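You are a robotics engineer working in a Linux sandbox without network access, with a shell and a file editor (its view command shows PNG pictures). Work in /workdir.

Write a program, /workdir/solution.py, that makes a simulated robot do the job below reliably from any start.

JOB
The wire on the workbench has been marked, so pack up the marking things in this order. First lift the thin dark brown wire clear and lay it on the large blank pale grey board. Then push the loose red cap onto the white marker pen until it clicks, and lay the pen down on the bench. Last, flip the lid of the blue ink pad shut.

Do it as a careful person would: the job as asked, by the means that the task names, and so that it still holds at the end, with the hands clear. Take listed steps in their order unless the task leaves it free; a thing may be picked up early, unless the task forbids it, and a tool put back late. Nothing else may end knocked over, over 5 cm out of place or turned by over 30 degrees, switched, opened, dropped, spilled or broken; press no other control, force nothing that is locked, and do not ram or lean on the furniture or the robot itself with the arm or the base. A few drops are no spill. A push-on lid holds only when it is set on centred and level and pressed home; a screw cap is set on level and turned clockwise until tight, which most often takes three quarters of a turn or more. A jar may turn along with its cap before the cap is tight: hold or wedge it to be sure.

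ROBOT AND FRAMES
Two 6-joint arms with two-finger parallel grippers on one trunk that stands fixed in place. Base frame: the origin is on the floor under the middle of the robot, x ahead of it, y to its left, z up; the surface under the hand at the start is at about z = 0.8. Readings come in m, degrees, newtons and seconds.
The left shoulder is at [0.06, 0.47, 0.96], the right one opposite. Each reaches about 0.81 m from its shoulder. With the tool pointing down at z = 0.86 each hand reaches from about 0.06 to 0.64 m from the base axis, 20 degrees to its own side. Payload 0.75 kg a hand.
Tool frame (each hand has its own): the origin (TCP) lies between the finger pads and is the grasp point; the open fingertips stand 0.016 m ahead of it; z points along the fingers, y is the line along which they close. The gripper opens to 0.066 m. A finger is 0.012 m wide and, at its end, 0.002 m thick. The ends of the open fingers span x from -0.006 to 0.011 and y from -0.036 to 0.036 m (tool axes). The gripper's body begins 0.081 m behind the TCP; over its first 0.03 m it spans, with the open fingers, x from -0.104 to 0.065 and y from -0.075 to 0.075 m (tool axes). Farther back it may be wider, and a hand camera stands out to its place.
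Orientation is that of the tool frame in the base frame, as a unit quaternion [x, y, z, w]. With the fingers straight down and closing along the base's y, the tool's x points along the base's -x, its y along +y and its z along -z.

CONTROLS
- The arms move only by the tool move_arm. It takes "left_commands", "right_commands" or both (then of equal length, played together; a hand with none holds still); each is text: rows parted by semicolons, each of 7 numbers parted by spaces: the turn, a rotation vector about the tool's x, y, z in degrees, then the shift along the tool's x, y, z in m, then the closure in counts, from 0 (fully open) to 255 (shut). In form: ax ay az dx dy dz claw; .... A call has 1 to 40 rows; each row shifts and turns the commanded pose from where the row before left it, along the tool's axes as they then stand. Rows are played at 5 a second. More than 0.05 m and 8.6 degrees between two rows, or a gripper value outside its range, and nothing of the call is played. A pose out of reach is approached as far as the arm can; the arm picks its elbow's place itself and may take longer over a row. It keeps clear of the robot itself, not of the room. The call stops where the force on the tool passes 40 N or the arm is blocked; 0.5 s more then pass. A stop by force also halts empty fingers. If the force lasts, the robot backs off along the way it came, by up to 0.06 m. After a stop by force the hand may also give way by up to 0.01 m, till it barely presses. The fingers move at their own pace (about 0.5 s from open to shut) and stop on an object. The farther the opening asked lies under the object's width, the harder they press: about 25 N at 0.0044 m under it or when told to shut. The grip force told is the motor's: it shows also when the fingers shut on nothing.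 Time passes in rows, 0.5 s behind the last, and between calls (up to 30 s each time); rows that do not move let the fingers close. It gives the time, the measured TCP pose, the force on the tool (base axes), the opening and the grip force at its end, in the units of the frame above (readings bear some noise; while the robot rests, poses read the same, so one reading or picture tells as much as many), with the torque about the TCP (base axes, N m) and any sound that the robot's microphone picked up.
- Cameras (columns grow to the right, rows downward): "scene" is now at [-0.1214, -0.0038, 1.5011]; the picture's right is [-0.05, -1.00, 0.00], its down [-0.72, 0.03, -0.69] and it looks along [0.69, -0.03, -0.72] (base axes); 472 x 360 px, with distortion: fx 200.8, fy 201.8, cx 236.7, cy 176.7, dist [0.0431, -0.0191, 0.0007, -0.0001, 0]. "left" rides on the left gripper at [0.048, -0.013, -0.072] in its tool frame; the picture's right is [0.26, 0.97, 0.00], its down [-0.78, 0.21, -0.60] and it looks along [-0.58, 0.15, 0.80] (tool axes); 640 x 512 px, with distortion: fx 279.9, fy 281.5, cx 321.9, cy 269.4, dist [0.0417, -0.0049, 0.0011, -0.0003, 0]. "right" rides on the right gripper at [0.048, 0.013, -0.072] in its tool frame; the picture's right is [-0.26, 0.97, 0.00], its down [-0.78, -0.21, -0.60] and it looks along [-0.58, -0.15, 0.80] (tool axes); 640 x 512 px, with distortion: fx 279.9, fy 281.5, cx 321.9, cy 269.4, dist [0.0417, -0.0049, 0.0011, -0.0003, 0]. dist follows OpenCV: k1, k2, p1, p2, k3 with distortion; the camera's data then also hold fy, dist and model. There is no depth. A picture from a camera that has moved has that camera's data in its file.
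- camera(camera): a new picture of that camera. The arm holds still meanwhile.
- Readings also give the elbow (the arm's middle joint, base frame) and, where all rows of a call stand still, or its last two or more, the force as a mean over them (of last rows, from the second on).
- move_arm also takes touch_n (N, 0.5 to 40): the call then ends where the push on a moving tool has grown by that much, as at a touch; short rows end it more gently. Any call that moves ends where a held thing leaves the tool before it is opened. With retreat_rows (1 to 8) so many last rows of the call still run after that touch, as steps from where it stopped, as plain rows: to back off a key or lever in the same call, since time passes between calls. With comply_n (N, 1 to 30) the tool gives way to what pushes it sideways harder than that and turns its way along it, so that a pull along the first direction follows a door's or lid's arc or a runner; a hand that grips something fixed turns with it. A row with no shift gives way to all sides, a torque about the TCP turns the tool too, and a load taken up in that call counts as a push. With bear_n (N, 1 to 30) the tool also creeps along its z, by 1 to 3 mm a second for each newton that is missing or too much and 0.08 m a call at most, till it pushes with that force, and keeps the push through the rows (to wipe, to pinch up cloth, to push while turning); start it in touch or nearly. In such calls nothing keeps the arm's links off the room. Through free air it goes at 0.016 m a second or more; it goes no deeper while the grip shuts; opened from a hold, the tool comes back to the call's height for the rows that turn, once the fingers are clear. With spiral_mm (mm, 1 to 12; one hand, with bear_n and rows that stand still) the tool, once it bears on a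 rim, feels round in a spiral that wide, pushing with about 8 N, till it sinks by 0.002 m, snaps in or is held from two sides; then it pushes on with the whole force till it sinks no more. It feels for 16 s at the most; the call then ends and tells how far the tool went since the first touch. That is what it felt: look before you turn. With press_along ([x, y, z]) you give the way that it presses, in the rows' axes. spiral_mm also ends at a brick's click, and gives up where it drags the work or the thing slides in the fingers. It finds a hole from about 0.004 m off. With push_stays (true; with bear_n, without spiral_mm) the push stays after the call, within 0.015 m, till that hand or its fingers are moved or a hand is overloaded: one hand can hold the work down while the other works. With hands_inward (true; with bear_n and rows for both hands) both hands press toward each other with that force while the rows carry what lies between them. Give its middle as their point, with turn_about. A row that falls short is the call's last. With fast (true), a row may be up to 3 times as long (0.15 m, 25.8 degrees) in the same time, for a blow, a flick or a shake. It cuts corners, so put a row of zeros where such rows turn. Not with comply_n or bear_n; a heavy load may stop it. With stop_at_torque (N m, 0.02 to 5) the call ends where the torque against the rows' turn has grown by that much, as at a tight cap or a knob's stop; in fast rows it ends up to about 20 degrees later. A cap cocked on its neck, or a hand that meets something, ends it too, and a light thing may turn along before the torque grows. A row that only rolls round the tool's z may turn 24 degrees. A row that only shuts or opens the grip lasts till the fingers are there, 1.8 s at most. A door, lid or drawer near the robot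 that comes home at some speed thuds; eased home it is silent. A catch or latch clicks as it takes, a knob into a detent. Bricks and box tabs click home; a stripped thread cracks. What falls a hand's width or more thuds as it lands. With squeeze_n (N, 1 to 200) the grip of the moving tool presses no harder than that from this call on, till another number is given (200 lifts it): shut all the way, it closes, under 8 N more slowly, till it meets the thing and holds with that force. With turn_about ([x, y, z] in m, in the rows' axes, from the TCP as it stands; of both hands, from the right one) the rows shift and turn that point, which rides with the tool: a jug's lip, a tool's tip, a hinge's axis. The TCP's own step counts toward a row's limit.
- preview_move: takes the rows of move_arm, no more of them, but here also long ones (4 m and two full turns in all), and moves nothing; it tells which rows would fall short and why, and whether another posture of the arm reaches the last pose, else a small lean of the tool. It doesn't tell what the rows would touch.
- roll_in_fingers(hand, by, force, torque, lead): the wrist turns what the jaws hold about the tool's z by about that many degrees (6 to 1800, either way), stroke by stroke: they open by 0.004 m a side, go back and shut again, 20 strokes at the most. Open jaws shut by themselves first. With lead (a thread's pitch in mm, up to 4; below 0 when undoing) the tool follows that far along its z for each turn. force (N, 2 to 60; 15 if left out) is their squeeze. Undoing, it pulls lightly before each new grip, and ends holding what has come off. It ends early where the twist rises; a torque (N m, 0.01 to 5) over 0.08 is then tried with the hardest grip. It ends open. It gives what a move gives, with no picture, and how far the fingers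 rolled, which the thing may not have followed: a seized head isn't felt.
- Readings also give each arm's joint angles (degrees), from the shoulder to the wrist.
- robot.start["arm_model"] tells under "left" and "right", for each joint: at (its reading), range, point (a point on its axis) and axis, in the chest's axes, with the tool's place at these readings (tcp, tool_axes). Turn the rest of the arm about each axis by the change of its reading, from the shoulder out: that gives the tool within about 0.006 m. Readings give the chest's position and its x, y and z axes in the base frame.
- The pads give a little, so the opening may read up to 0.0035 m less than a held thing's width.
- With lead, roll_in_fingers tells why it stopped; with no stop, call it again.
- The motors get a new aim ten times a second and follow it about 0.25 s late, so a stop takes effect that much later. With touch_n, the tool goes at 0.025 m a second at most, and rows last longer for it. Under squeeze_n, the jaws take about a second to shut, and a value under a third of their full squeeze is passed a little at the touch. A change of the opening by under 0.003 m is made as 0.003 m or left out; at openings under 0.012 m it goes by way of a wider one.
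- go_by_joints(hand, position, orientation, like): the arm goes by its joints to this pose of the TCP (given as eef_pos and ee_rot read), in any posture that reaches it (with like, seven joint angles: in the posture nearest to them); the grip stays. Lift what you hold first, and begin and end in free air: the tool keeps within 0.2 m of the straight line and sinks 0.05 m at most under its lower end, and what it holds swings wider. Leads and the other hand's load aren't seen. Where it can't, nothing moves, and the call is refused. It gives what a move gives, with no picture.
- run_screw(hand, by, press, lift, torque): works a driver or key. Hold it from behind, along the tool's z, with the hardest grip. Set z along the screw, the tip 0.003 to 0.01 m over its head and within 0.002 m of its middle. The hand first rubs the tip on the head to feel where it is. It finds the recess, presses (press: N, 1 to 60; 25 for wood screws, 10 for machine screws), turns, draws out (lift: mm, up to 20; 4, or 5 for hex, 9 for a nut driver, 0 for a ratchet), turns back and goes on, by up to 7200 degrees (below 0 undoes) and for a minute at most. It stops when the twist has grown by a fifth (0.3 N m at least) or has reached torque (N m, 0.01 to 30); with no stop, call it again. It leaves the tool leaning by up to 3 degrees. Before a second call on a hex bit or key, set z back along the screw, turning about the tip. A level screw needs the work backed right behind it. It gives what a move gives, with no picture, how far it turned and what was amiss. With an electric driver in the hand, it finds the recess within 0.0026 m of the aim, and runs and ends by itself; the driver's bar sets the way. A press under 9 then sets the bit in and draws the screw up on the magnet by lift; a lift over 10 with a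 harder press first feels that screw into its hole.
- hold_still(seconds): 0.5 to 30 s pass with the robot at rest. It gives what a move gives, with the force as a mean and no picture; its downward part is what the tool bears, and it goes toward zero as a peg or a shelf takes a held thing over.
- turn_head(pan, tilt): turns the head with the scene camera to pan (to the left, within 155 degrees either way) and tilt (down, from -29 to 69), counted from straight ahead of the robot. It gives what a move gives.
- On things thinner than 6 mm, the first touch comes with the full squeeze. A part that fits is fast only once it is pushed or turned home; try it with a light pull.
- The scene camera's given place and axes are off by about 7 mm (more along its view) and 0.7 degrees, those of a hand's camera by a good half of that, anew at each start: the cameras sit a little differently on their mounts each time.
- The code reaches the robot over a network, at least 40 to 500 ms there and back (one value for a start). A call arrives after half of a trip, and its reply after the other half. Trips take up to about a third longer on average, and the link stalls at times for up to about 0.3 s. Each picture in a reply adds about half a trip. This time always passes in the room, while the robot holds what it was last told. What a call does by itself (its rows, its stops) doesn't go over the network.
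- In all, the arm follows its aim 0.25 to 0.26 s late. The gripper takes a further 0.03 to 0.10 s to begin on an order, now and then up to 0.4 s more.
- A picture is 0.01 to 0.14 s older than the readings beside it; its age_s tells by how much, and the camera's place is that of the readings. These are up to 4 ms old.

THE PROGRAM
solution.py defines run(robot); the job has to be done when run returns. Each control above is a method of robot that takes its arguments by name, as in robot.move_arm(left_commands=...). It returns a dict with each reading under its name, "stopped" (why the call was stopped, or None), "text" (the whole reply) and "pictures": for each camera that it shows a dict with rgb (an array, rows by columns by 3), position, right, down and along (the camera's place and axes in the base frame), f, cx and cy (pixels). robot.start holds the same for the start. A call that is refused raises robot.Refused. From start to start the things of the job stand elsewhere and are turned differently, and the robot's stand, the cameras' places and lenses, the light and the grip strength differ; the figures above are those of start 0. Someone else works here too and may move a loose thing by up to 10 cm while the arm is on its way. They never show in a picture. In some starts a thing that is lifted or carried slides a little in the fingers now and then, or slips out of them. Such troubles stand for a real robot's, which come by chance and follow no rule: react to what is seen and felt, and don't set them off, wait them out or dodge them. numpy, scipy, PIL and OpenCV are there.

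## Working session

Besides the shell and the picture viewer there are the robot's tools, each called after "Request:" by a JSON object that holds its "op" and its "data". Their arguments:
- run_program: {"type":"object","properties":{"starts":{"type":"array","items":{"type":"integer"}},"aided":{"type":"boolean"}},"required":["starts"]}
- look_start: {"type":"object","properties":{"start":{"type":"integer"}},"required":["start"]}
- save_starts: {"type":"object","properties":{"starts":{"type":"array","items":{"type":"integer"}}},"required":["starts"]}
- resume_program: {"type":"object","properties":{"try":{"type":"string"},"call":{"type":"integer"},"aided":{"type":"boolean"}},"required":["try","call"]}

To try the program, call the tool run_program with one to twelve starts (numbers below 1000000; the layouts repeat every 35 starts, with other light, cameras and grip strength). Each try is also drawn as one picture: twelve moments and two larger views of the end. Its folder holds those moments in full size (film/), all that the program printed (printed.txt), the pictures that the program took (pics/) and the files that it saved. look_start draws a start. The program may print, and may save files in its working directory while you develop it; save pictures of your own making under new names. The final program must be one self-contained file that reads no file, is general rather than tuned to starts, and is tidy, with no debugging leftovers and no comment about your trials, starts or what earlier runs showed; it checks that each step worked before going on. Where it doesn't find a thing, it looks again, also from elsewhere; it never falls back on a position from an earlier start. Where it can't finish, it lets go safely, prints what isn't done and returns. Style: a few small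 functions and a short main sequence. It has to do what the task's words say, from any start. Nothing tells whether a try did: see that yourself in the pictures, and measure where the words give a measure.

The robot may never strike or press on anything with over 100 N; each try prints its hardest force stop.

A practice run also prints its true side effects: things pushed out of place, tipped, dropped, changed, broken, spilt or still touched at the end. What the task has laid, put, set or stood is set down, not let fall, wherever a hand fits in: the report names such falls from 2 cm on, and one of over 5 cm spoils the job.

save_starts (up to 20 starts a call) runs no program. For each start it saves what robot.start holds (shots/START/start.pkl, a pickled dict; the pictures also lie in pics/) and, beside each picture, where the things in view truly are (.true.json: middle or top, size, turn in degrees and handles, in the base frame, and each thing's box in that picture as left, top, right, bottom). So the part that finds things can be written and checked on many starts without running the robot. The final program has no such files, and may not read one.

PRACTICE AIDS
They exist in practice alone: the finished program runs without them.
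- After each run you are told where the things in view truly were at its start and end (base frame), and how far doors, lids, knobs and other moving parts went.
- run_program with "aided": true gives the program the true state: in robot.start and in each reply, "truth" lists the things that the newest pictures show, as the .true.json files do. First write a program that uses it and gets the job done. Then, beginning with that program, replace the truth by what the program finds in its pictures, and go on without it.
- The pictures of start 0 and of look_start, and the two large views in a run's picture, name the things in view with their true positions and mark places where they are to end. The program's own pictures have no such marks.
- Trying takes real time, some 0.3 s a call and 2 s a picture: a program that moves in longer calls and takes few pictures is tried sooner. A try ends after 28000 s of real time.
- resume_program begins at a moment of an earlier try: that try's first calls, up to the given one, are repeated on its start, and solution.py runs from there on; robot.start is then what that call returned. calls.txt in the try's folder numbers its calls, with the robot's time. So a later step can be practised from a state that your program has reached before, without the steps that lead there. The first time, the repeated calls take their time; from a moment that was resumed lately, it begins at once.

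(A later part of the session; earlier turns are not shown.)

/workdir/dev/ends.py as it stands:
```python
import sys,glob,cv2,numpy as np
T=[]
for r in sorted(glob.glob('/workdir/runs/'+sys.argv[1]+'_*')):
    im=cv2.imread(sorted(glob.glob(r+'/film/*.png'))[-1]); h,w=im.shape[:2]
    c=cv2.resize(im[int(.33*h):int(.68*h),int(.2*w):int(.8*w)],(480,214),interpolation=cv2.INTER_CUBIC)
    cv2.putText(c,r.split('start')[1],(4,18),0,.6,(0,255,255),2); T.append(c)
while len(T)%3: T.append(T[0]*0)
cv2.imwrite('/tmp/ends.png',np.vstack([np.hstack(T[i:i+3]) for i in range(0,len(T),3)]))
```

View /tmp/ends.png

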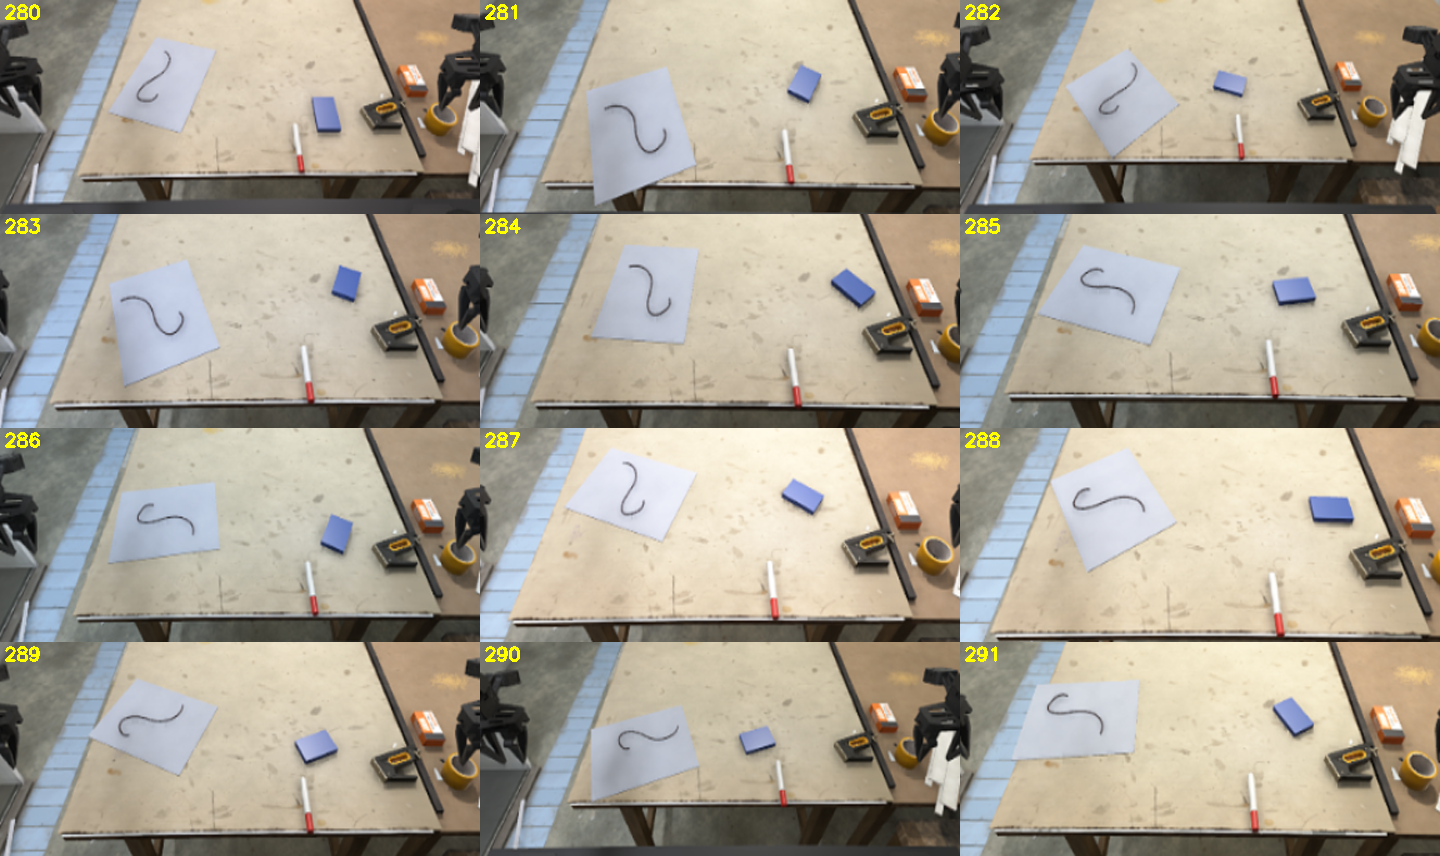

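Request:
{"op": "run_program", "data": {"starts": [292,293,294,295,296,297,298,299,300,301,302,303]}}

```text
start 292: the program ran to its end; ended at 241 s after 190 calls; force stops 0; side effects: none; picture: runs/033_start292/film.png
truly, at the start (base frame, m): brown wire middle [0.524, -0.032, 0.803]; blank backing board middle [0.417, 0.272, 0.801], turned -114.0 degrees; marker pen middle [0.299, -0.18, 0.809], turned -90.0 degrees; ink pad lid middle [0.558, -0.182, 0.84], turned to 110.1 degrees (shut 0.0, open 179.0); marker cap middle [0.33, -0.05, 0.82], turned -90.0 degrees; staple gun middle [0.426, -0.466, 0.811], turned -73.0 degrees; staple magazine middle [0.462, -0.486, 0.811], slid to 0.0003 (shut 0.0, open 0.09); staple gun lever middle [0.382, -0.468, 0.811], turned to -0.0 degrees (shut 0.0, open 26.0); board offcut middle [0.493, -0.483, 0.801], turned -90.0 degrees; magazine catch middle [0.456, -0.529, 0.811], turned to -0.0 degrees (shut 0.0, open 28.0); ink pad middle [0.532, -0.23, 0.807], turned -28.0 degrees; board offcut middle [0.419, -0.593, 0.776], turned -90.0 degrees; packing tape roll middle [0.411, -0.638, 0.799], turned -90.0 degrees; moulding chip middle [0.458, -0.625, 0.777], turned -90.0 degrees; staple box middle [0.563, -0.618, 0.789], turned 179.0 degrees; moulding length middle [0.665, -0.549, 0.782], turned -1.0 degrees
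truly, at the end (base frame, m): brown wire middle [0.418, 0.281, 0.806]; blank backing board middle [0.411, 0.274, 0.801], turned -114.0 degrees; marker pen middle [0.317, -0.18, 0.809], turned -90.0 degrees; ink pad lid middle [0.526, -0.235, 0.814], turned to -0.0 degrees (shut 0.0, open 179.0); staple gun lever middle [0.382, -0.468, 0.811], turned to -0.0 degrees (shut 0.0, open 26.0); staple gun middle [0.426, -0.466, 0.811], turned -73.0 degrees; magazine catch middle [0.456, -0.529, 0.811], turned to -0.0 degrees (shut 0.0, open 28.0); staple magazine middle [0.462, -0.486, 0.811], slid to 0.0003 (shut 0.0, open 0.09); packing tape roll middle [0.411, -0.638, 0.799], turned -90.0 degrees; board offcut middle [0.419, -0.593, 0.776], turned -90.0 degrees; board offcut middle [0.493, -0.483, 0.801], turned -90.0 degrees; staple box middle [0.563, -0.618, 0.789], turned 179.0 degrees; marker cap middle [0.263, -0.18, 0.809], turned 90.0 degrees; foam board strip middle [0.463, -0.773, 0.777], turned -37.0 degrees; foam board strip middle [0.457, -0.789, 0.782], turned -37.0 degrees; foam board strip middle [0.422, -0.81, 0.782], turned -37.0 degrees
truly, parts that move: ink pad lid turns from 0 (shut) to 179 (open) degrees: 110.1 at the start, -0 to 110.1 on the way, -0 at the end; staple magazine slides from 0 (shut) to 90 (open) mm: 0.3 at the start, 0.3 to 0.3 on the way, 0.3 at the end; staple gun lever turns from 0 (shut) to 26 (open) degrees: -0 at the start, -0 to -0 on the way, -0 at the end; magazine catch turns from 0 (shut) to 28 (open) degrees: -0 at the start, -0 to -0 on the way, -0 at the end

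start 293: the program ran to its end; ended at 232 s after 171 calls; force stops 0; side effects: none; picture: runs/033_start293/film.png
truly, at the start (base frame, m): brown wire middle [0.524, -0.032, 0.803]; blank backing board middle [0.415, 0.315, 0.801], turned 115.0 degrees; marker pen middle [0.299, -0.18, 0.809], turned -90.0 degrees; ink pad lid middle [0.631, -0.331, 0.84], turned to 110.1 degrees (shut 0.0, open 179.0); marker cap middle [0.33, -0.05, 0.82], turned -90.0 degrees; staple gun middle [0.426, -0.466, 0.811], turned -73.0 degrees; staple gun lever middle [0.382, -0.468, 0.811], turned to -0.0 degrees (shut 0.0, open 26.0); staple magazine middle [0.462, -0.486, 0.811], slid to 0.0003 (shut 0.0, open 0.09); board offcut middle [0.493, -0.483, 0.801], turned -90.0 degrees; magazine catch middle [0.456, -0.529, 0.811], turned to -0.0 degrees (shut 0.0, open 28.0); ink pad middle [0.58, -0.312, 0.807], turned -110.0 degrees; board offcut middle [0.419, -0.593, 0.776], turned -90.0 degrees; packing tape roll middle [0.411, -0.638, 0.799], turned -90.0 degrees; moulding chip middle [0.458, -0.625, 0.777], turned -90.0 degrees; staple box middle [0.563, -0.618, 0.789], turned 179.0 degrees; moulding length middle [0.665, -0.549, 0.782], turned -1.0 degrees
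truly, at the end (base frame, m): brown wire middle [0.43, 0.338, 0.806]; blank backing board middle [0.41, 0.313, 0.801], turned 116.0 degrees; marker pen middle [0.325, -0.178, 0.809], turned -90.0 degrees; ink pad lid middle [0.571, -0.313, 0.814], turned to -0.0 degrees (shut 0.0, open 179.0); staple gun lever middle [0.382, -0.468, 0.811], turned to -0.0 degrees (shut 0.0, open 26.0); staple gun middle [0.426, -0.466, 0.811], turned -73.0 degrees; magazine catch middle [0.456, -0.529, 0.811], turned to -0.0 degrees (shut 0.0, open 28.0); staple magazine middle [0.462, -0.486, 0.811], slid to 0.0003 (shut 0.0, open 0.09); packing tape roll middle [0.411, -0.638, 0.799], turned -90.0 degrees; board offcut middle [0.419, -0.593, 0.776], turned -90.0 degrees; board offcut middle [0.493, -0.483, 0.801], turned -90.0 degrees; marker cap middle [0.271, -0.178, 0.809], turned 90.0 degrees; staple box middle [0.563, -0.618, 0.789], turned 179.0 degrees; ink pad middle [0.571, -0.313, 0.807], turned -112.0 degrees; foam board strip middle [0.463, -0.773, 0.777], turned -37.0 degrees; foam board strip middle [0.457, -0.789, 0.782], turned -37.0 degrees
truly, parts that move: ink pad lid turns from 0 (shut) to 179 (open) degrees: 110.1 at the start, -0 to 110.1 on the way, -0 at the end; staple gun lever turns from 0 (shut) to 26 (open) degrees: -0 at the start, -0 to -0 on the way, -0 at the end; staple magazine slides from 0 (shut) to 90 (open) mm: 0.3 at the start, 0.3 to 0.3 on the way, 0.3 at the end; magazine catch turns from 0 (shut) to 28 (open) degrees: -0 at the start, -0 to -0 on the way, -0 at the end

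start 294: the program ran to its end; ended at 230 s after 163 calls; force stops 0; side effects: none; picture: runs/033_start294/film.png
truly, at the start (base frame, m): brown wire middle [0.524, -0.082, 0.803]; blank backing board middle [0.612, 0.223, 0.801], turned -18.0 degrees; marker pen middle [0.299, -0.23, 0.809], turned -90.0 degrees; ink pad lid middle [0.575, -0.337, 0.84], turned to 110.1 degrees (shut 0.0, open 179.0); marker cap middle [0.33, -0.1, 0.82], turned -90.0 degrees; staple gun middle [0.426, -0.516, 0.811], turned -73.0 degrees; staple gun lever middle [0.382, -0.518, 0.811], turned to -0.0 degrees (shut 0.0, open 26.0); ink pad middle [0.521, -0.337, 0.807], turned -90.0 degrees; board offcut middle [0.419, -0.643, 0.776], turned -90.0 degrees; packing tape roll middle [0.411, -0.688, 0.799], turned -90.0 degrees
truly, at the end (base frame, m): brown wire middle [0.615, 0.264, 0.806]; blank backing board middle [0.61, 0.223, 0.801], turned -18.0 degrees; marker pen middle [0.326, -0.229, 0.809], turned -90.0 degrees; ink pad lid middle [0.515, -0.338, 0.814], turned to -0.0 degrees (shut 0.0, open 179.0); staple gun lever middle [0.382, -0.518, 0.811], turned to -0.0 degrees (shut 0.0, open 26.0); staple gun middle [0.426, -0.516, 0.811], turned -73.0 degrees; staple magazine middle [0.462, -0.536, 0.811], slid to 0.0003 (shut 0.0, open 0.09); magazine catch middle [0.456, -0.579, 0.811], turned to -0.0 degrees (shut 0.0, open 28.0); board offcut middle [0.493, -0.533, 0.801], turned -90.0 degrees; board offcut middle [0.419, -0.643, 0.776], turned -90.0 degrees; packing tape roll middle [0.411, -0.688, 0.799], turned -90.0 degrees; marker cap middle [0.272, -0.229, 0.809], turned 90.0 degrees; ink pad middle [0.515, -0.338, 0.807],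 turned -90.0 degrees; staple box middle [0.563, -0.668, 0.789], turned 179.0 degrees; foam board strip middle [0.463, -0.823, 0.777], turned -37.0 degrees; foam board strip middle [0.457, -0.839, 0.782], turned -37.0 degrees
truly, parts that move: ink pad lid turns from 0 (shut) to 179 (open) degrees: 110.1 at the start, -0 to 110.1 on the way, -0 at the end; staple gun lever turns from 0 (shut) to 26 (open) degrees: -0 at the start, -0 to -0 on the way, -0 at the end; staple magazine slides from 0 (shut) to 90 (open) mm: 0.3 at the start, 0.3 to 0.3 on the way, 0.3 at the end; magazine catch turns from 0 (shut) to 28 (open) degrees: -0 at the start, -0 to -0 on the way, -0 at the end

start 295: the program ran to its end; ended at 215 s after 162 calls; force stops 0; side effects: none; picture: runs/033_start295/film.png
truly, at the start (base frame, m): brown wire middle [0.524, 0.018, 0.803]; blank backing board middle [0.444, 0.322, 0.801], turned -144.0 degrees; marker pen middle [0.299, -0.13, 0.809], turned -90.0 degrees; ink pad lid middle [0.39, -0.104, 0.84], turned to 110.1 degrees (shut 0.0, open 179.0); marker cap middle [0.33, 0.0, 0.82], turned -90.0 degrees; ink pad middle [0.444, -0.104, 0.807], turned 90.0 degrees; staple gun middle [0.426, -0.416, 0.811], turned -73.0 degrees; staple gun lever middle [0.382, -0.418, 0.811], turned to -0.0 degrees (shut 0.0, open 26.0); magazine catch middle [0.456, -0.479, 0.811], turned to -0.0 degrees (shut 0.0, open 28.0)
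truly, at the end (base frame, m): brown wire middle [0.431, 0.325, 0.806]; blank backing board middle [0.438, 0.328, 0.801], turned -143.0 degrees; marker pen middle [0.312, -0.162, 0.809], turned 75.0 degrees; ink pad lid middle [0.445, -0.104, 0.814], turned to -0.0 degrees (shut 0.0, open 179.0); staple gun lever middle [0.382, -0.418, 0.811], turned to -0.0 degrees (shut 0.0, open 26.0); packing tape roll middle [0.411, -0.588, 0.799], turned -90.0 degrees; staple gun middle [0.426, -0.416, 0.811], turned -73.0 degrees; magazine catch middle [0.456, -0.479, 0.811], turned to -0.0 degrees (shut 0.0, open 28.0); board offcut middle [0.419, -0.543, 0.776], turned -90.0 degrees; staple magazine middle [0.462, -0.436, 0.811], slid to 0.0003 (shut 0.0, open 0.09); board offcut middle [0.493, -0.433, 0.801], turned -90.0 degrees; staple box middle [0.563, -0.568, 0.789], turned 179.0 degrees; foam board strip middle [0.463, -0.723, 0.777], turned -37.0 degrees; foam board strip middle [0.422, -0.76, 0.782], turned -37.0 degrees; foam board strip middle [0.457, -0.739, 0.782], turned -37.0 degrees; foam board strip middle [0.443, -0.758, 0.777], turned -37.0 degrees
truly, parts that move: ink pad lid turns from 0 (shut) to 179 (open) degrees: 110.1 at the start, -0 to 110.1 on the way, -0 at the end; staple gun lever turns from 0 (shut) to 26 (open) degrees: -0 at the start, -0 to -0 on the way, -0 at the end; magazine catch turns from 0 (shut) to 28 (open) degrees: -0 at the start, -0 to -0 on the way, -0 at the end; staple magazine slides from 0 (shut) to 90 (open) mm: 0.3 at the start, 0.3 to 0.3 on the way, 0.3 at the end

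start 296: the program ran to its end; ended at 209 s after 170 calls; force stops 0; side effects: none; picture: runs/033_start296/film.png
truly, at the start (base frame, m): brown wire middle [0.524, -0.032, 0.803]; blank backing board middle [0.418, 0.343, 0.801], turned -1.0 degrees; marker pen middle [0.299, -0.18, 0.809], turned -90.0 degrees; ink pad lid middle [0.359, -0.336, 0.84], turned to 110.1 degrees (shut 0.0, open 179.0); marker cap middle [0.33, -0.05, 0.82], turned -90.0 degrees; staple gun middle [0.426, -0.466, 0.811], turned -73.0 degrees; staple gun lever middle [0.382, -0.468, 0.811], turned to -0.0 degrees (shut 0.0, open 26.0); staple magazine middle [0.462, -0.486, 0.811], slid to 0.0003 (shut 0.0, open 0.09); ink pad middle [0.402, -0.302, 0.807], turned 129.0 degrees; magazine catch middle [0.456, -0.529, 0.811], turned to -0.0 degrees (shut 0.0, open 28.0); board offcut middle [0.493, -0.483, 0.801], turned -90.0 degrees; board offcut middle [0.419, -0.593, 0.776], turned -90.0 degrees; packing tape roll middle [0.411, -0.638, 0.799], turned -90.0 degrees; moulding chip middle [0.458, -0.625, 0.777], turned -90.0 degrees; staple box middle [0.563, -0.618, 0.789], turned 179.0 degrees; moulding length middle [0.665, -0.549, 0.782], turned -1.0 degrees
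truly, at the end (base frame, m): brown wire middle [0.402, 0.329, 0.806]; blank backing board middle [0.418, 0.343, 0.801], turned -1.0 degrees; marker pen middle [0.321, -0.176, 0.809], turned -91.0 degrees; ink pad lid middle [0.403, -0.302, 0.814], turned to -0.0 degrees (shut 0.0, open 179.0); staple gun lever middle [0.382, -0.468, 0.811], turned to -0.0 degrees (shut 0.0, open 26.0); staple gun middle [0.426, -0.466, 0.811], turned -73.0 degrees; magazine catch middle [0.456, -0.529, 0.811], turned to -0.0 degrees (shut 0.0, open 28.0); staple magazine middle [0.462, -0.486, 0.811], slid to 0.0003 (shut 0.0, open 0.09); packing tape roll middle [0.411, -0.638, 0.799], turned -90.0 degrees; board offcut middle [0.419, -0.593, 0.776], turned -90.0 degrees; board offcut middle [0.493, -0.483, 0.801], turned -90.0 degrees; ink pad middle [0.403, -0.302, 0.807], turned 129.0 degrees; staple box middle [0.563, -0.618, 0.789], turned 179.0 degrees; marker cap middle [0.267, -0.174, 0.809], turned 89.0 degrees; foam board strip middle [0.463, -0.773, 0.777], turned -37.0 degrees; foam board strip middle [0.457, -0.789, 0.782], turned -37.0 degrees
truly, parts that move: ink pad lid turns from 0 (shut) to 179 (open) degrees: 110.1 at the start, -0 to 110.1 on the way, -0 at the end; staple gun lever turns from 0 (shut) to 26 (open) degrees: -0 at the start, -0 to -0 on the way, -0 at the end; staple magazine slides from 0 (shut) to 90 (open) mm: 0.3 at the start, 0.3 to 0.3 on the way, 0.3 at the end; magazine catch turns from 0 (shut) to 28 (open) degrees: -0 at the start, -0 to -0 on the way, -0 at the end

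start 297: the program ran to its end; ended at 203 s after 161 calls; force stops 0; side effects: none; picture: runs/033_start297/film.png
truly, at the start (base frame, m): brown wire middle [0.524, -0.082, 0.803]; blank backing board middle [0.592, 0.222, 0.801], turned 24.0 degrees; marker pen middle [0.299, -0.23, 0.809], turned -90.0 degrees; ink pad lid middle [0.519, -0.288, 0.84], turned to 110.1 degrees (shut 0.0, open 179.0); marker cap middle [0.33, -0.1, 0.82], turned -90.0 degrees; staple gun middle [0.426, -0.516, 0.811], turned -73.0 degrees; staple gun lever middle [0.382, -0.518, 0.811], turned to -0.0 degrees (shut 0.0, open 26.0); ink pad middle [0.561, -0.323, 0.807], turned 50.0 degrees; staple magazine middle [0.462, -0.536, 0.811], slid to 0.0003 (shut 0.0, open 0.09); magazine catch middle [0.456, -0.579, 0.811], turned to -0.0 degrees (shut 0.0, open 28.0)
truly, at the end (base frame, m): brown wire middle [0.583, 0.214, 0.806]; blank backing board middle [0.59, 0.225, 0.801], turned 24.0 degrees; marker pen middle [0.323, -0.23, 0.809], turned -90.0 degrees; ink pad lid middle [0.561, -0.325, 0.814], turned to -0.0 degrees (shut 0.0, open 179.0); staple gun lever middle [0.382, -0.518, 0.811], turned to -0.0 degrees (shut 0.0, open 26.0); staple gun middle [0.426, -0.516, 0.811], turned -73.0 degrees; staple magazine middle [0.462, -0.536, 0.811], slid to 0.0003 (shut 0.0, open 0.09); magazine catch middle [0.456, -0.579, 0.811], turned to -0.0 degrees (shut 0.0, open 28.0); board offcut middle [0.493, -0.533, 0.801], turned -90.0 degrees; board offcut middle [0.419, -0.643, 0.776], turned -90.0 degrees; packing tape roll middle [0.411, -0.688, 0.799], turned -90.0 degrees; marker cap middle [0.269, -0.23, 0.809], turned 90.0 degrees; ink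 pad middle [0.561, -0.325, 0.807], turned 51.0 degrees; staple box middle [0.563, -0.668, 0.789], turned 179.0 degrees; foam board strip middle [0.463, -0.823, 0.777], turned -37.0 degrees; foam board strip middle [0.457, -0.839, 0.782], turned -37.0 degrees
truly, parts that move: ink pad lid turns from 0 (shut) to 179 (open) degrees: 110.1 at the start, -0 to 110.1 on the way, -0 at the end; staple gun lever turns from 0 (shut) to 26 (open) degrees: -0 at the start, -0 to -0 on the way, -0 at the end; staple magazine slides from 0 (shut) to 90 (open) mm: 0.3 at the start, 0.3 to 0.3 on the way, 0.3 at the end; magazine catch turns from 0 (shut) to 28 (open) degrees: -0 at the start, -0 to -0 on the way, -0 at the end

start 298: the program ran to its end; ended at 229 s after 161 calls; force stops 0; side effects: none; picture: runs/033_start298/film.png
truly, at the start (base frame, m): brown wire middle [0.524, -0.032, 0.803]; blank backing board middle [0.443, 0.27, 0.801], turned -113.0 degrees; marker pen middle [0.299, -0.18, 0.809], turned -90.0 degrees; ink pad lid middle [0.605, -0.301, 0.84], turned to 110.1 degrees (shut 0.0, open 179.0); marker cap middle [0.33, -0.05, 0.82], turned -90.0 degrees; staple gun middle [0.426, -0.466, 0.811], turned -73.0 degrees; staple gun lever middle [0.382, -0.468, 0.811], turned to -0.0 degrees (shut 0.0, open 26.0); staple magazine middle [0.462, -0.486, 0.811], slid to 0.0003 (shut 0.0, open 0.09); magazine catch middle [0.456, -0.529, 0.811], turned to -0.0 degrees (shut 0.0, open 28.0); board offcut middle [0.493, -0.483, 0.801], turned -90.0 degrees; ink pad middle [0.576, -0.347, 0.807], turned -32.0 degrees; board offcut middle [0.419, -0.593, 0.776], turned -90.0 degrees; packing tape roll middle [0.411, -0.638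, 0.799], turned -90.0 degrees; moulding chip middle [0.458, -0.625, 0.777], turned -90.0 degrees; staple box middle [0.563, -0.618, 0.789], turned 179.0 degrees
truly, at the end (base frame, m): brown wire middle [0.448, 0.267, 0.806]; blank backing board middle [0.442, 0.27, 0.801], turned -113.0 degrees; marker pen middle [0.326, -0.177, 0.809], turned -89.0 degrees; ink pad lid middle [0.571, -0.349, 0.814], turned to -0.0 degrees (shut 0.0, open 179.0); staple gun lever middle [0.382, -0.468, 0.811], turned to -0.0 degrees (shut 0.0, open 26.0); staple gun middle [0.426, -0.466, 0.811], turned -73.0 degrees; magazine catch middle [0.456, -0.529, 0.811], turned to -0.0 degrees (shut 0.0, open 28.0); staple magazine middle [0.462, -0.486, 0.811], slid to 0.0003 (shut 0.0, open 0.09); packing tape roll middle [0.411, -0.638, 0.799], turned -90.0 degrees; board offcut middle [0.419, -0.593, 0.776], turned -90.0 degrees; board offcut middle [0.493, -0.483, 0.801], turned -90.0 degrees; marker cap middle [0.272, -0.178, 0.809], turned 91.0 degrees; staple box middle [0.563, -0.618, 0.789], turned 179.0 degrees; ink pad middle [0.571, -0.349, 0.807], turned -31.0 degrees; foam board strip middle [0.463, -0.773, 0.777], turned -37.0 degrees; foam board strip middle [0.457, -0.789, 0.782], turned -37.0 degrees
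truly, parts that move: ink pad lid turns from 0 (shut) to 179 (open) degrees: 110.1 at the start, -0 to 110.1 on the way, -0 at the end; staple gun lever turns from 0 (shut) to 26 (open) degrees: -0 at the start, -0 to -0 on the way, -0 at the end; staple magazine slides from 0 (shut) to 90 (open) mm: 0.3 at the start, 0.3 to 0.3 on the way, 0.3 at the end; magazine catch turns from 0 (shut) to 28 (open) degrees: -0 at the start, -0 to -0 on the way, -0 at the end

start 299: the program ran to its end; ended at 222 s after 179 calls; force stops 0; side effects: none; picture: runs/033_start299/film.png
truly, at the start (base frame, m): brown wire middle [0.524, -0.032, 0.803]; blank backing board middle [0.641, 0.237, 0.801], turned 46.0 degrees; marker pen middle [0.299, -0.18, 0.809], turned -90.0 degrees; ink pad lid middle [0.511, -0.232, 0.84], turned to 110.1 degrees (shut 0.0, open 179.0); marker cap middle [0.33, -0.05, 0.82], turned -90.0 degrees; ink pad middle [0.46, -0.252, 0.807], turned -69.0 degrees; staple gun middle [0.426, -0.466, 0.811], turned -73.0 degrees; staple gun lever middle [0.382, -0.468, 0.811], turned to -0.0 degrees (shut 0.0, open 26.0); staple magazine middle [0.462, -0.486, 0.811], slid to 0.0003 (shut 0.0, open 0.09); board offcut middle [0.493, -0.483, 0.801], turned -90.0 degrees; magazine catch middle [0.456, -0.529, 0.811], turned to -0.0 degrees (shut 0.0, open 28.0); board offcut middle [0.419, -0.593, 0.776], turned -90.0 degrees; packing tape roll middle [0.411, -0.638, 0.799], turned -90.0 degrees
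truly, at the end (base frame, m): brown wire middle [0.626, 0.216, 0.806]; blank backing board middle [0.641, 0.237, 0.801], turned 46.0 degrees; marker pen middle [0.317, -0.183, 0.809], turned 90.0 degrees; ink pad lid middle [0.455, -0.255, 0.814], turned to -0.0 degrees (shut 0.0, open 179.0); staple gun lever middle [0.382, -0.468, 0.811], turned to -0.0 degrees (shut 0.0, open 26.0); staple gun middle [0.426, -0.466, 0.811], turned -73.0 degrees; magazine catch middle [0.456, -0.529, 0.811], turned to -0.0 degrees (shut 0.0, open 28.0); staple magazine middle [0.462, -0.486, 0.811], slid to 0.0003 (shut 0.0, open 0.09); packing tape roll middle [0.411, -0.638, 0.799], turned -90.0 degrees; board offcut middle [0.419, -0.593, 0.776], turned -90.0 degrees; board offcut middle [0.493, -0.483, 0.801], turned -90.0 degrees; ink pad middle [0.455, -0.255, 0.807], turned -68.0 degrees; marker cap middle [0.263, -0.182, 0.809], turned 90.0 degrees; staple box middle [0.563, -0.618, 0.789], turned 179.0 degrees; foam board strip middle [0.463, -0.773, 0.777], turned -37.0 degrees; foam board strip middle [0.457, -0.789, 0.782], turned -37.0 degrees
truly, parts that move: ink pad lid turns from 0 (shut) to 179 (open) degrees: 110.1 at the start, -0 to 110.1 on the way, -0 at the end; staple gun lever turns from 0 (shut) to 26 (open) degrees: -0 at the start, -0 to -0 on the way, -0 at the end; staple magazine slides from 0 (shut) to 90 (open) mm: 0.3 at the start, 0.3 to 0.3 on the way, 0.3 at the end; magazine catch turns from 0 (shut) to 28 (open) degrees: -0 at the start, -0 to -0 on the way, -0 at the end

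start 300: the program ran to its end; ended at 257 s after 171 calls; force stops 0; side effects: none; picture: runs/033_start300/film.png
truly, at the start (base frame, m): brown wire middle [0.524, -0.032, 0.803]; blank backing board middle [0.454, 0.231, 0.801], turned -64.0 degrees; marker pen middle [0.299, -0.18, 0.809], turned -90.0 degrees; ink pad lid middle [0.453, -0.266, 0.84], turned to 110.1 degrees (shut 0.0, open 179.0); marker cap middle [0.33, -0.05, 0.82], turned -90.0 degrees; staple gun middle [0.426, -0.466, 0.811], turned -73.0 degrees; staple gun lever middle [0.382, -0.468, 0.811], turned to -0.0 degrees (shut 0.0, open 26.0); staple magazine middle [0.462, -0.486, 0.811], slid to 0.0003 (shut 0.0, open 0.09); board offcut middle [0.493, -0.483, 0.801], turned -90.0 degrees; magazine catch middle [0.456, -0.529, 0.811], turned to -0.0 degrees (shut 0.0, open 28.0); ink pad middle [0.459, -0.212, 0.807], turned 174.0 degrees; board offcut middle [0.419, -0.593, 0.776], turned -90.0 degrees; packing tape roll middle [0.411, -0.638, 0.799], turned -90.0 degrees; moulding chip middle [0.458, -0.625, 0.777], turned -90.0 degrees; staple box middle [0.563, -0.618, 0.789], turned 179.0 degrees; moulding length middle [0.665, -0.549, 0.782], turned -1.0 degrees
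truly, at the end (base frame, m): brown wire middle [0.459, 0.248, 0.806]; blank backing board middle [0.455, 0.231, 0.801], turned -64.0 degrees; marker pen middle [0.318, -0.178, 0.809], turned -90.0 degrees; ink pad lid middle [0.459, -0.211, 0.814], turned to -0.0 degrees (shut 0.0, open 179.0); staple gun lever middle [0.382, -0.468, 0.811], turned to -0.0 degrees (shut 0.0, open 26.0); staple gun middle [0.426, -0.466, 0.811], turned -73.0 degrees; magazine catch middle [0.456, -0.529, 0.811], turned to -0.0 degrees (shut 0.0, open 28.0); staple magazine middle [0.462, -0.486, 0.811], slid to 0.0003 (shut 0.0, open 0.09); packing tape roll middle [0.411, -0.638, 0.799], turned -90.0 degrees; board offcut middle [0.419, -0.593, 0.776], turned -90.0 degrees; board offcut middle [0.493, -0.483, 0.801], turned -90.0 degrees; staple box middle [0.563, -0.618, 0.789], turned 179.0 degrees; marker cap middle [0.264, -0.178, 0.809], turned 90.0 degrees; ink pad middle [0.459, -0.211, 0.807], turned 174.0 degrees; foam board strip middle [0.463, -0.773, 0.777], turned -37.0 degrees; foam board strip middle [0.457, -0.789, 0.782], turned -37.0 degrees
truly, parts that move: ink pad lid turns from 0 (shut) to 179 (open) degrees: 110.1 at the start, -0 to 110.1 on the way, -0 at the end; staple gun lever turns from 0 (shut) to 26 (open) degrees: -0 at the start, -0 to -0 on the way, -0 at the end; staple magazine slides from 0 (shut) to 90 (open) mm: 0.3 at the start, 0.3 to 0.3 on the way, 0.3 at the end; magazine catch turns from 0 (shut) to 28 (open) degrees: -0 at the start, -0 to -0 on the way, -0 at the end

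start 301: the program ran to its end; ended at 216 s after 161 calls; force stops 0; side effects: none; picture: runs/033_start301/film.png
truly, at the start (base frame, m): brown wire middle [0.574, -0.032, 0.803]; blank backing board middle [0.647, 0.27, 0.801], turned 155.0 degrees; marker pen middle [0.349, -0.18, 0.809], turned -90.0 degrees; ink pad lid middle [0.471, -0.27, 0.84], turned to 110.1 degrees (shut 0.0, open 179.0); marker cap middle [0.38, -0.05, 0.82], turned -90.0 degrees; ink pad middle [0.525, -0.258, 0.807], turned 103.0 degrees; staple gun lever middle [0.432, -0.468, 0.811], turned to -0.0 degrees (shut 0.0, open 26.0); staple gun middle [0.476, -0.466, 0.811], turned -73.0 degrees; board offcut middle [0.543, -0.483, 0.801], turned -90.0 degrees; magazine catch middle [0.506, -0.529, 0.811], turned to -0.0 degrees (shut 0.0, open 28.0); board offcut middle [0.469, -0.593, 0.776], turned -90.0 degrees
truly, at the end (base frame, m): brown wire middle [0.623, 0.264, 0.806]; blank backing board middle [0.646, 0.27, 0.801], turned 155.0 degrees; marker pen middle [0.371, -0.18, 0.809], turned -90.0 degrees; ink pad lid middle [0.526, -0.258, 0.814], turned to -0.0 degrees (shut 0.0, open 179.0); staple gun lever middle [0.432, -0.468, 0.811], turned to -0.0 degrees (shut 0.0, open 26.0); staple gun middle [0.476, -0.466, 0.811], turned -73.0 degrees; magazine catch middle [0.506, -0.529, 0.811], turned to -0.0 degrees (shut 0.0, open 28.0); staple magazine middle [0.512, -0.486, 0.811], slid to 0.0003 (shut 0.0, open 0.09); packing tape roll middle [0.461, -0.638, 0.799], turned -90.0 degrees; board offcut middle [0.469, -0.593, 0.776], turned -90.0 degrees; board offcut middle [0.543, -0.483, 0.801], turned -90.0 degrees; marker cap middle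 [0.317, -0.179, 0.809], turned 90.0 degrees; board offcut middle [0.137, -0.695, 0.701], turned -90.0 degrees; ink pad middle [0.526, -0.258, 0.807], turned 102.0 degrees; staple box middle [0.613, -0.618, 0.789], turned 179.0 degrees; foam board strip middle [0.513, -0.773, 0.777], turned -37.0 degrees
truly, parts that move: ink pad lid turns from 0 (shut) to 179 (open) degrees: 110.1 at the start, -0 to 110.1 on the way, -0 at the end; staple gun lever turns from 0 (shut) to 26 (open) degrees: -0 at the start, -0 to -0 on the way, -0 at the end; magazine catch turns from 0 (shut) to 28 (open) degrees: -0 at the start, -0 to -0 on the way, -0 at the end; staple magazine slides from 0 (shut) to 90 (open) mm: 0.3 at the start, 0.3 to 0.3 on the way, 0.3 at the end

start 302: the program ran to its end; ended at 248 s after 156 calls; force stops 0; side effects: none; picture: runs/033_start302/film.png
truly, at the start (base frame, m): brown wire middle [0.524, -0.032, 0.803]; blank backing board middle [0.45, 0.297, 0.801], turned -154.0 degrees; marker pen middle [0.299, -0.18, 0.809], turned -90.0 degrees; ink pad lid middle [0.569, -0.294, 0.84], turned to 110.1 degrees (shut 0.0, open 179.0); marker cap middle [0.33, -0.05, 0.82], turned -90.0 degrees; staple gun middle [0.426, -0.466, 0.811], turned -73.0 degrees; staple gun lever middle [0.382, -0.468, 0.811], turned to -0.0 degrees (shut 0.0, open 26.0); staple magazine middle [0.462, -0.486, 0.811], slid to 0.0003 (shut 0.0, open 0.09); board offcut middle [0.493, -0.483, 0.801], turned -90.0 degrees; magazine catch middle [0.456, -0.529, 0.811], turned to -0.0 degrees (shut 0.0, open 28.0); ink pad middle [0.617, -0.32, 0.807], turned 61.0 degrees; board offcut middle [0.419, -0.593, 0.776], turned -90.0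 degrees; packing tape roll middle [0.411, -0.638, 0.799], turned -90.0 degrees; moulding chip middle [0.458, -0.625, 0.777], turned -90.0 degrees; staple box middle [0.563, -0.618, 0.789], turned 179.0 degrees
truly, at the end (base frame, m): brown wire middle [0.424, 0.296, 0.806]; blank backing board middle [0.446, 0.304, 0.801], turned -154.0 degrees; marker pen middle [0.323, -0.179, 0.809], turned -90.0 degrees; ink pad lid middle [0.618, -0.321, 0.814], turned to -0.0 degrees (shut 0.0, open 179.0); staple gun lever middle [0.382, -0.468, 0.811], turned to -0.0 degrees (shut 0.0, open 26.0); staple gun middle [0.426, -0.466, 0.811], turned -73.0 degrees; magazine catch middle [0.456, -0.529, 0.811], turned to -0.0 degrees (shut 0.0, open 28.0); staple magazine middle [0.462, -0.486, 0.811], slid to 0.0003 (shut 0.0, open 0.09); packing tape roll middle [0.411, -0.638, 0.799], turned -90.0 degrees; board offcut middle [0.419, -0.593, 0.776], turned -90.0 degrees; board offcut middle [0.493, -0.483, 0.801], turned -90.0 degrees; staple box middle [0.563, -0.618, 0.789], turned 179.0 degrees; marker cap middle [0.269, -0.179, 0.809], turned 90.0 degrees; foam board strip middle [0.463, -0.773, 0.777], turned -37.0 degrees; foam board strip middle [0.457, -0.789, 0.782], turned -37.0 degrees; foam board strip middle [0.422, -0.81, 0.782], turned -37.0 degrees
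truly, parts that move: ink pad lid turns from 0 (shut) to 179 (open) degrees: 110.1 at the start, -0 to 110.1 on the way, -0 at the end; staple gun lever turns from 0 (shut) to 26 (open) degrees: -0 at the start, -0 to -0 on the way, -0 at the end; staple magazine slides from 0 (shut) to 90 (open) mm: 0.3 at the start, 0.3 to 0.3 on the way, 0.3 at the end; magazine catch turns from 0 (shut) to 28 (open) degrees: -0 at the start, -0 to -0 on the way, -0 at the end

start 303: the program ran to its end; ended at 221 s after 186 calls; force stops 0; side effects: none; picture: runs/033_start303/film.png
truly, at the start (base frame, m): brown wire middle [0.524, 0.018, 0.803]; blank backing board middle [0.455, 0.358, 0.801], turned 155.0 degrees; marker pen middle [0.299, -0.13, 0.809], turned -90.0 degrees; ink pad lid middle [0.364, -0.298, 0.84], turned to 110.1 degrees (shut 0.0, open 179.0); marker cap middle [0.33, 0.0, 0.82], turned -90.0 degrees; staple gun middle [0.426, -0.416, 0.811], turned -73.0 degrees; staple gun lever middle [0.382, -0.418, 0.811], turned to -0.0 degrees (shut 0.0, open 26.0); ink pad middle [0.394, -0.252, 0.807], turned 148.0 degrees; staple magazine middle [0.462, -0.436, 0.811], slid to 0.0003 (shut 0.0, open 0.09); board offcut middle [0.493, -0.433, 0.801], turned -90.0 degrees; magazine catch middle [0.456, -0.479, 0.811], turned to -0.0 degrees (shut 0.0, open 28.0); board offcut middle [0.419, -0.543, 0.776], turned -90.0 degrees; packing tape roll middle [0.411, -0.588, 0.799], turned -90.0 degrees; moulding chip middle [0.458, -0.575, 0.777], turned -90.0 degrees; staple box middle [0.563, -0.568, 0.789], turned 179.0 degrees; moulding length middle [0.665, -0.499, 0.782], turned -1.0 degrees
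truly, at the end (base frame, m): brown wire middle [0.456, 0.39, 0.806]; blank backing board middle [0.454, 0.358, 0.801], turned 155.0 degrees; marker pen middle [0.33, -0.126, 0.809], turned -90.0 degrees; ink pad lid middle [0.394, -0.251, 0.814], turned to -0.0 degrees (shut 0.0, open 179.0); staple gun lever middle [0.382, -0.418, 0.811], turned to -0.0 degrees (shut 0.0, open 26.0); staple gun middle [0.426, -0.416, 0.811], turned -73.0 degrees; packing tape roll middle [0.411, -0.588, 0.799], turned -90.0 degrees; magazine catch middle [0.456, -0.479, 0.811], turned to -0.0 degrees (shut 0.0, open 28.0); staple magazine middle [0.462, -0.436, 0.811], slid to 0.0003 (shut 0.0, open 0.09); board offcut middle [0.419, -0.543, 0.776], turned -90.0 degrees; board offcut middle [0.493, -0.433, 0.801], turned -90.0 degrees; ink pad middle [0.394, -0.251, 0.807], turned 148.0 degrees; staple box middle [0.563, -0.568, 0.789], turned 179.0 degrees; foam board strip middle [0.463, -0.723, 0.777], turned -37.0 degrees; foam board strip middle [0.457, -0.739, 0.782], turned -37.0 degrees; foam board strip middle [0.422, -0.76, 0.782], turned -37.0 degrees
truly, parts that move: ink pad lid turns from 0 (shut) to 179 (open) degrees: 110.1 at the start, -0 to 110.1 on the way, -0 at the end; staple gun lever turns from 0 (shut) to 26 (open) degrees: -0 at the start, -0 to -0 on the way, -0 at the end; staple magazine slides from 0 (shut) to 90 (open) mm: 0.3 at the start, 0.3 to 0.3 on the way, 0.3 at the end; magazine catch turns from 0 (shut) to 28 (open) degrees: -0 at the start, -0 to -0 on the way, -0 at the end
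```

```bash
cd /workdir; python3 dev/ends.py 033; for d in runs/033_*; do [ -s $d/printed.txt ] && echo $d $(cat $d/printed.txt | head -5); done
```

```text
(no output)
```

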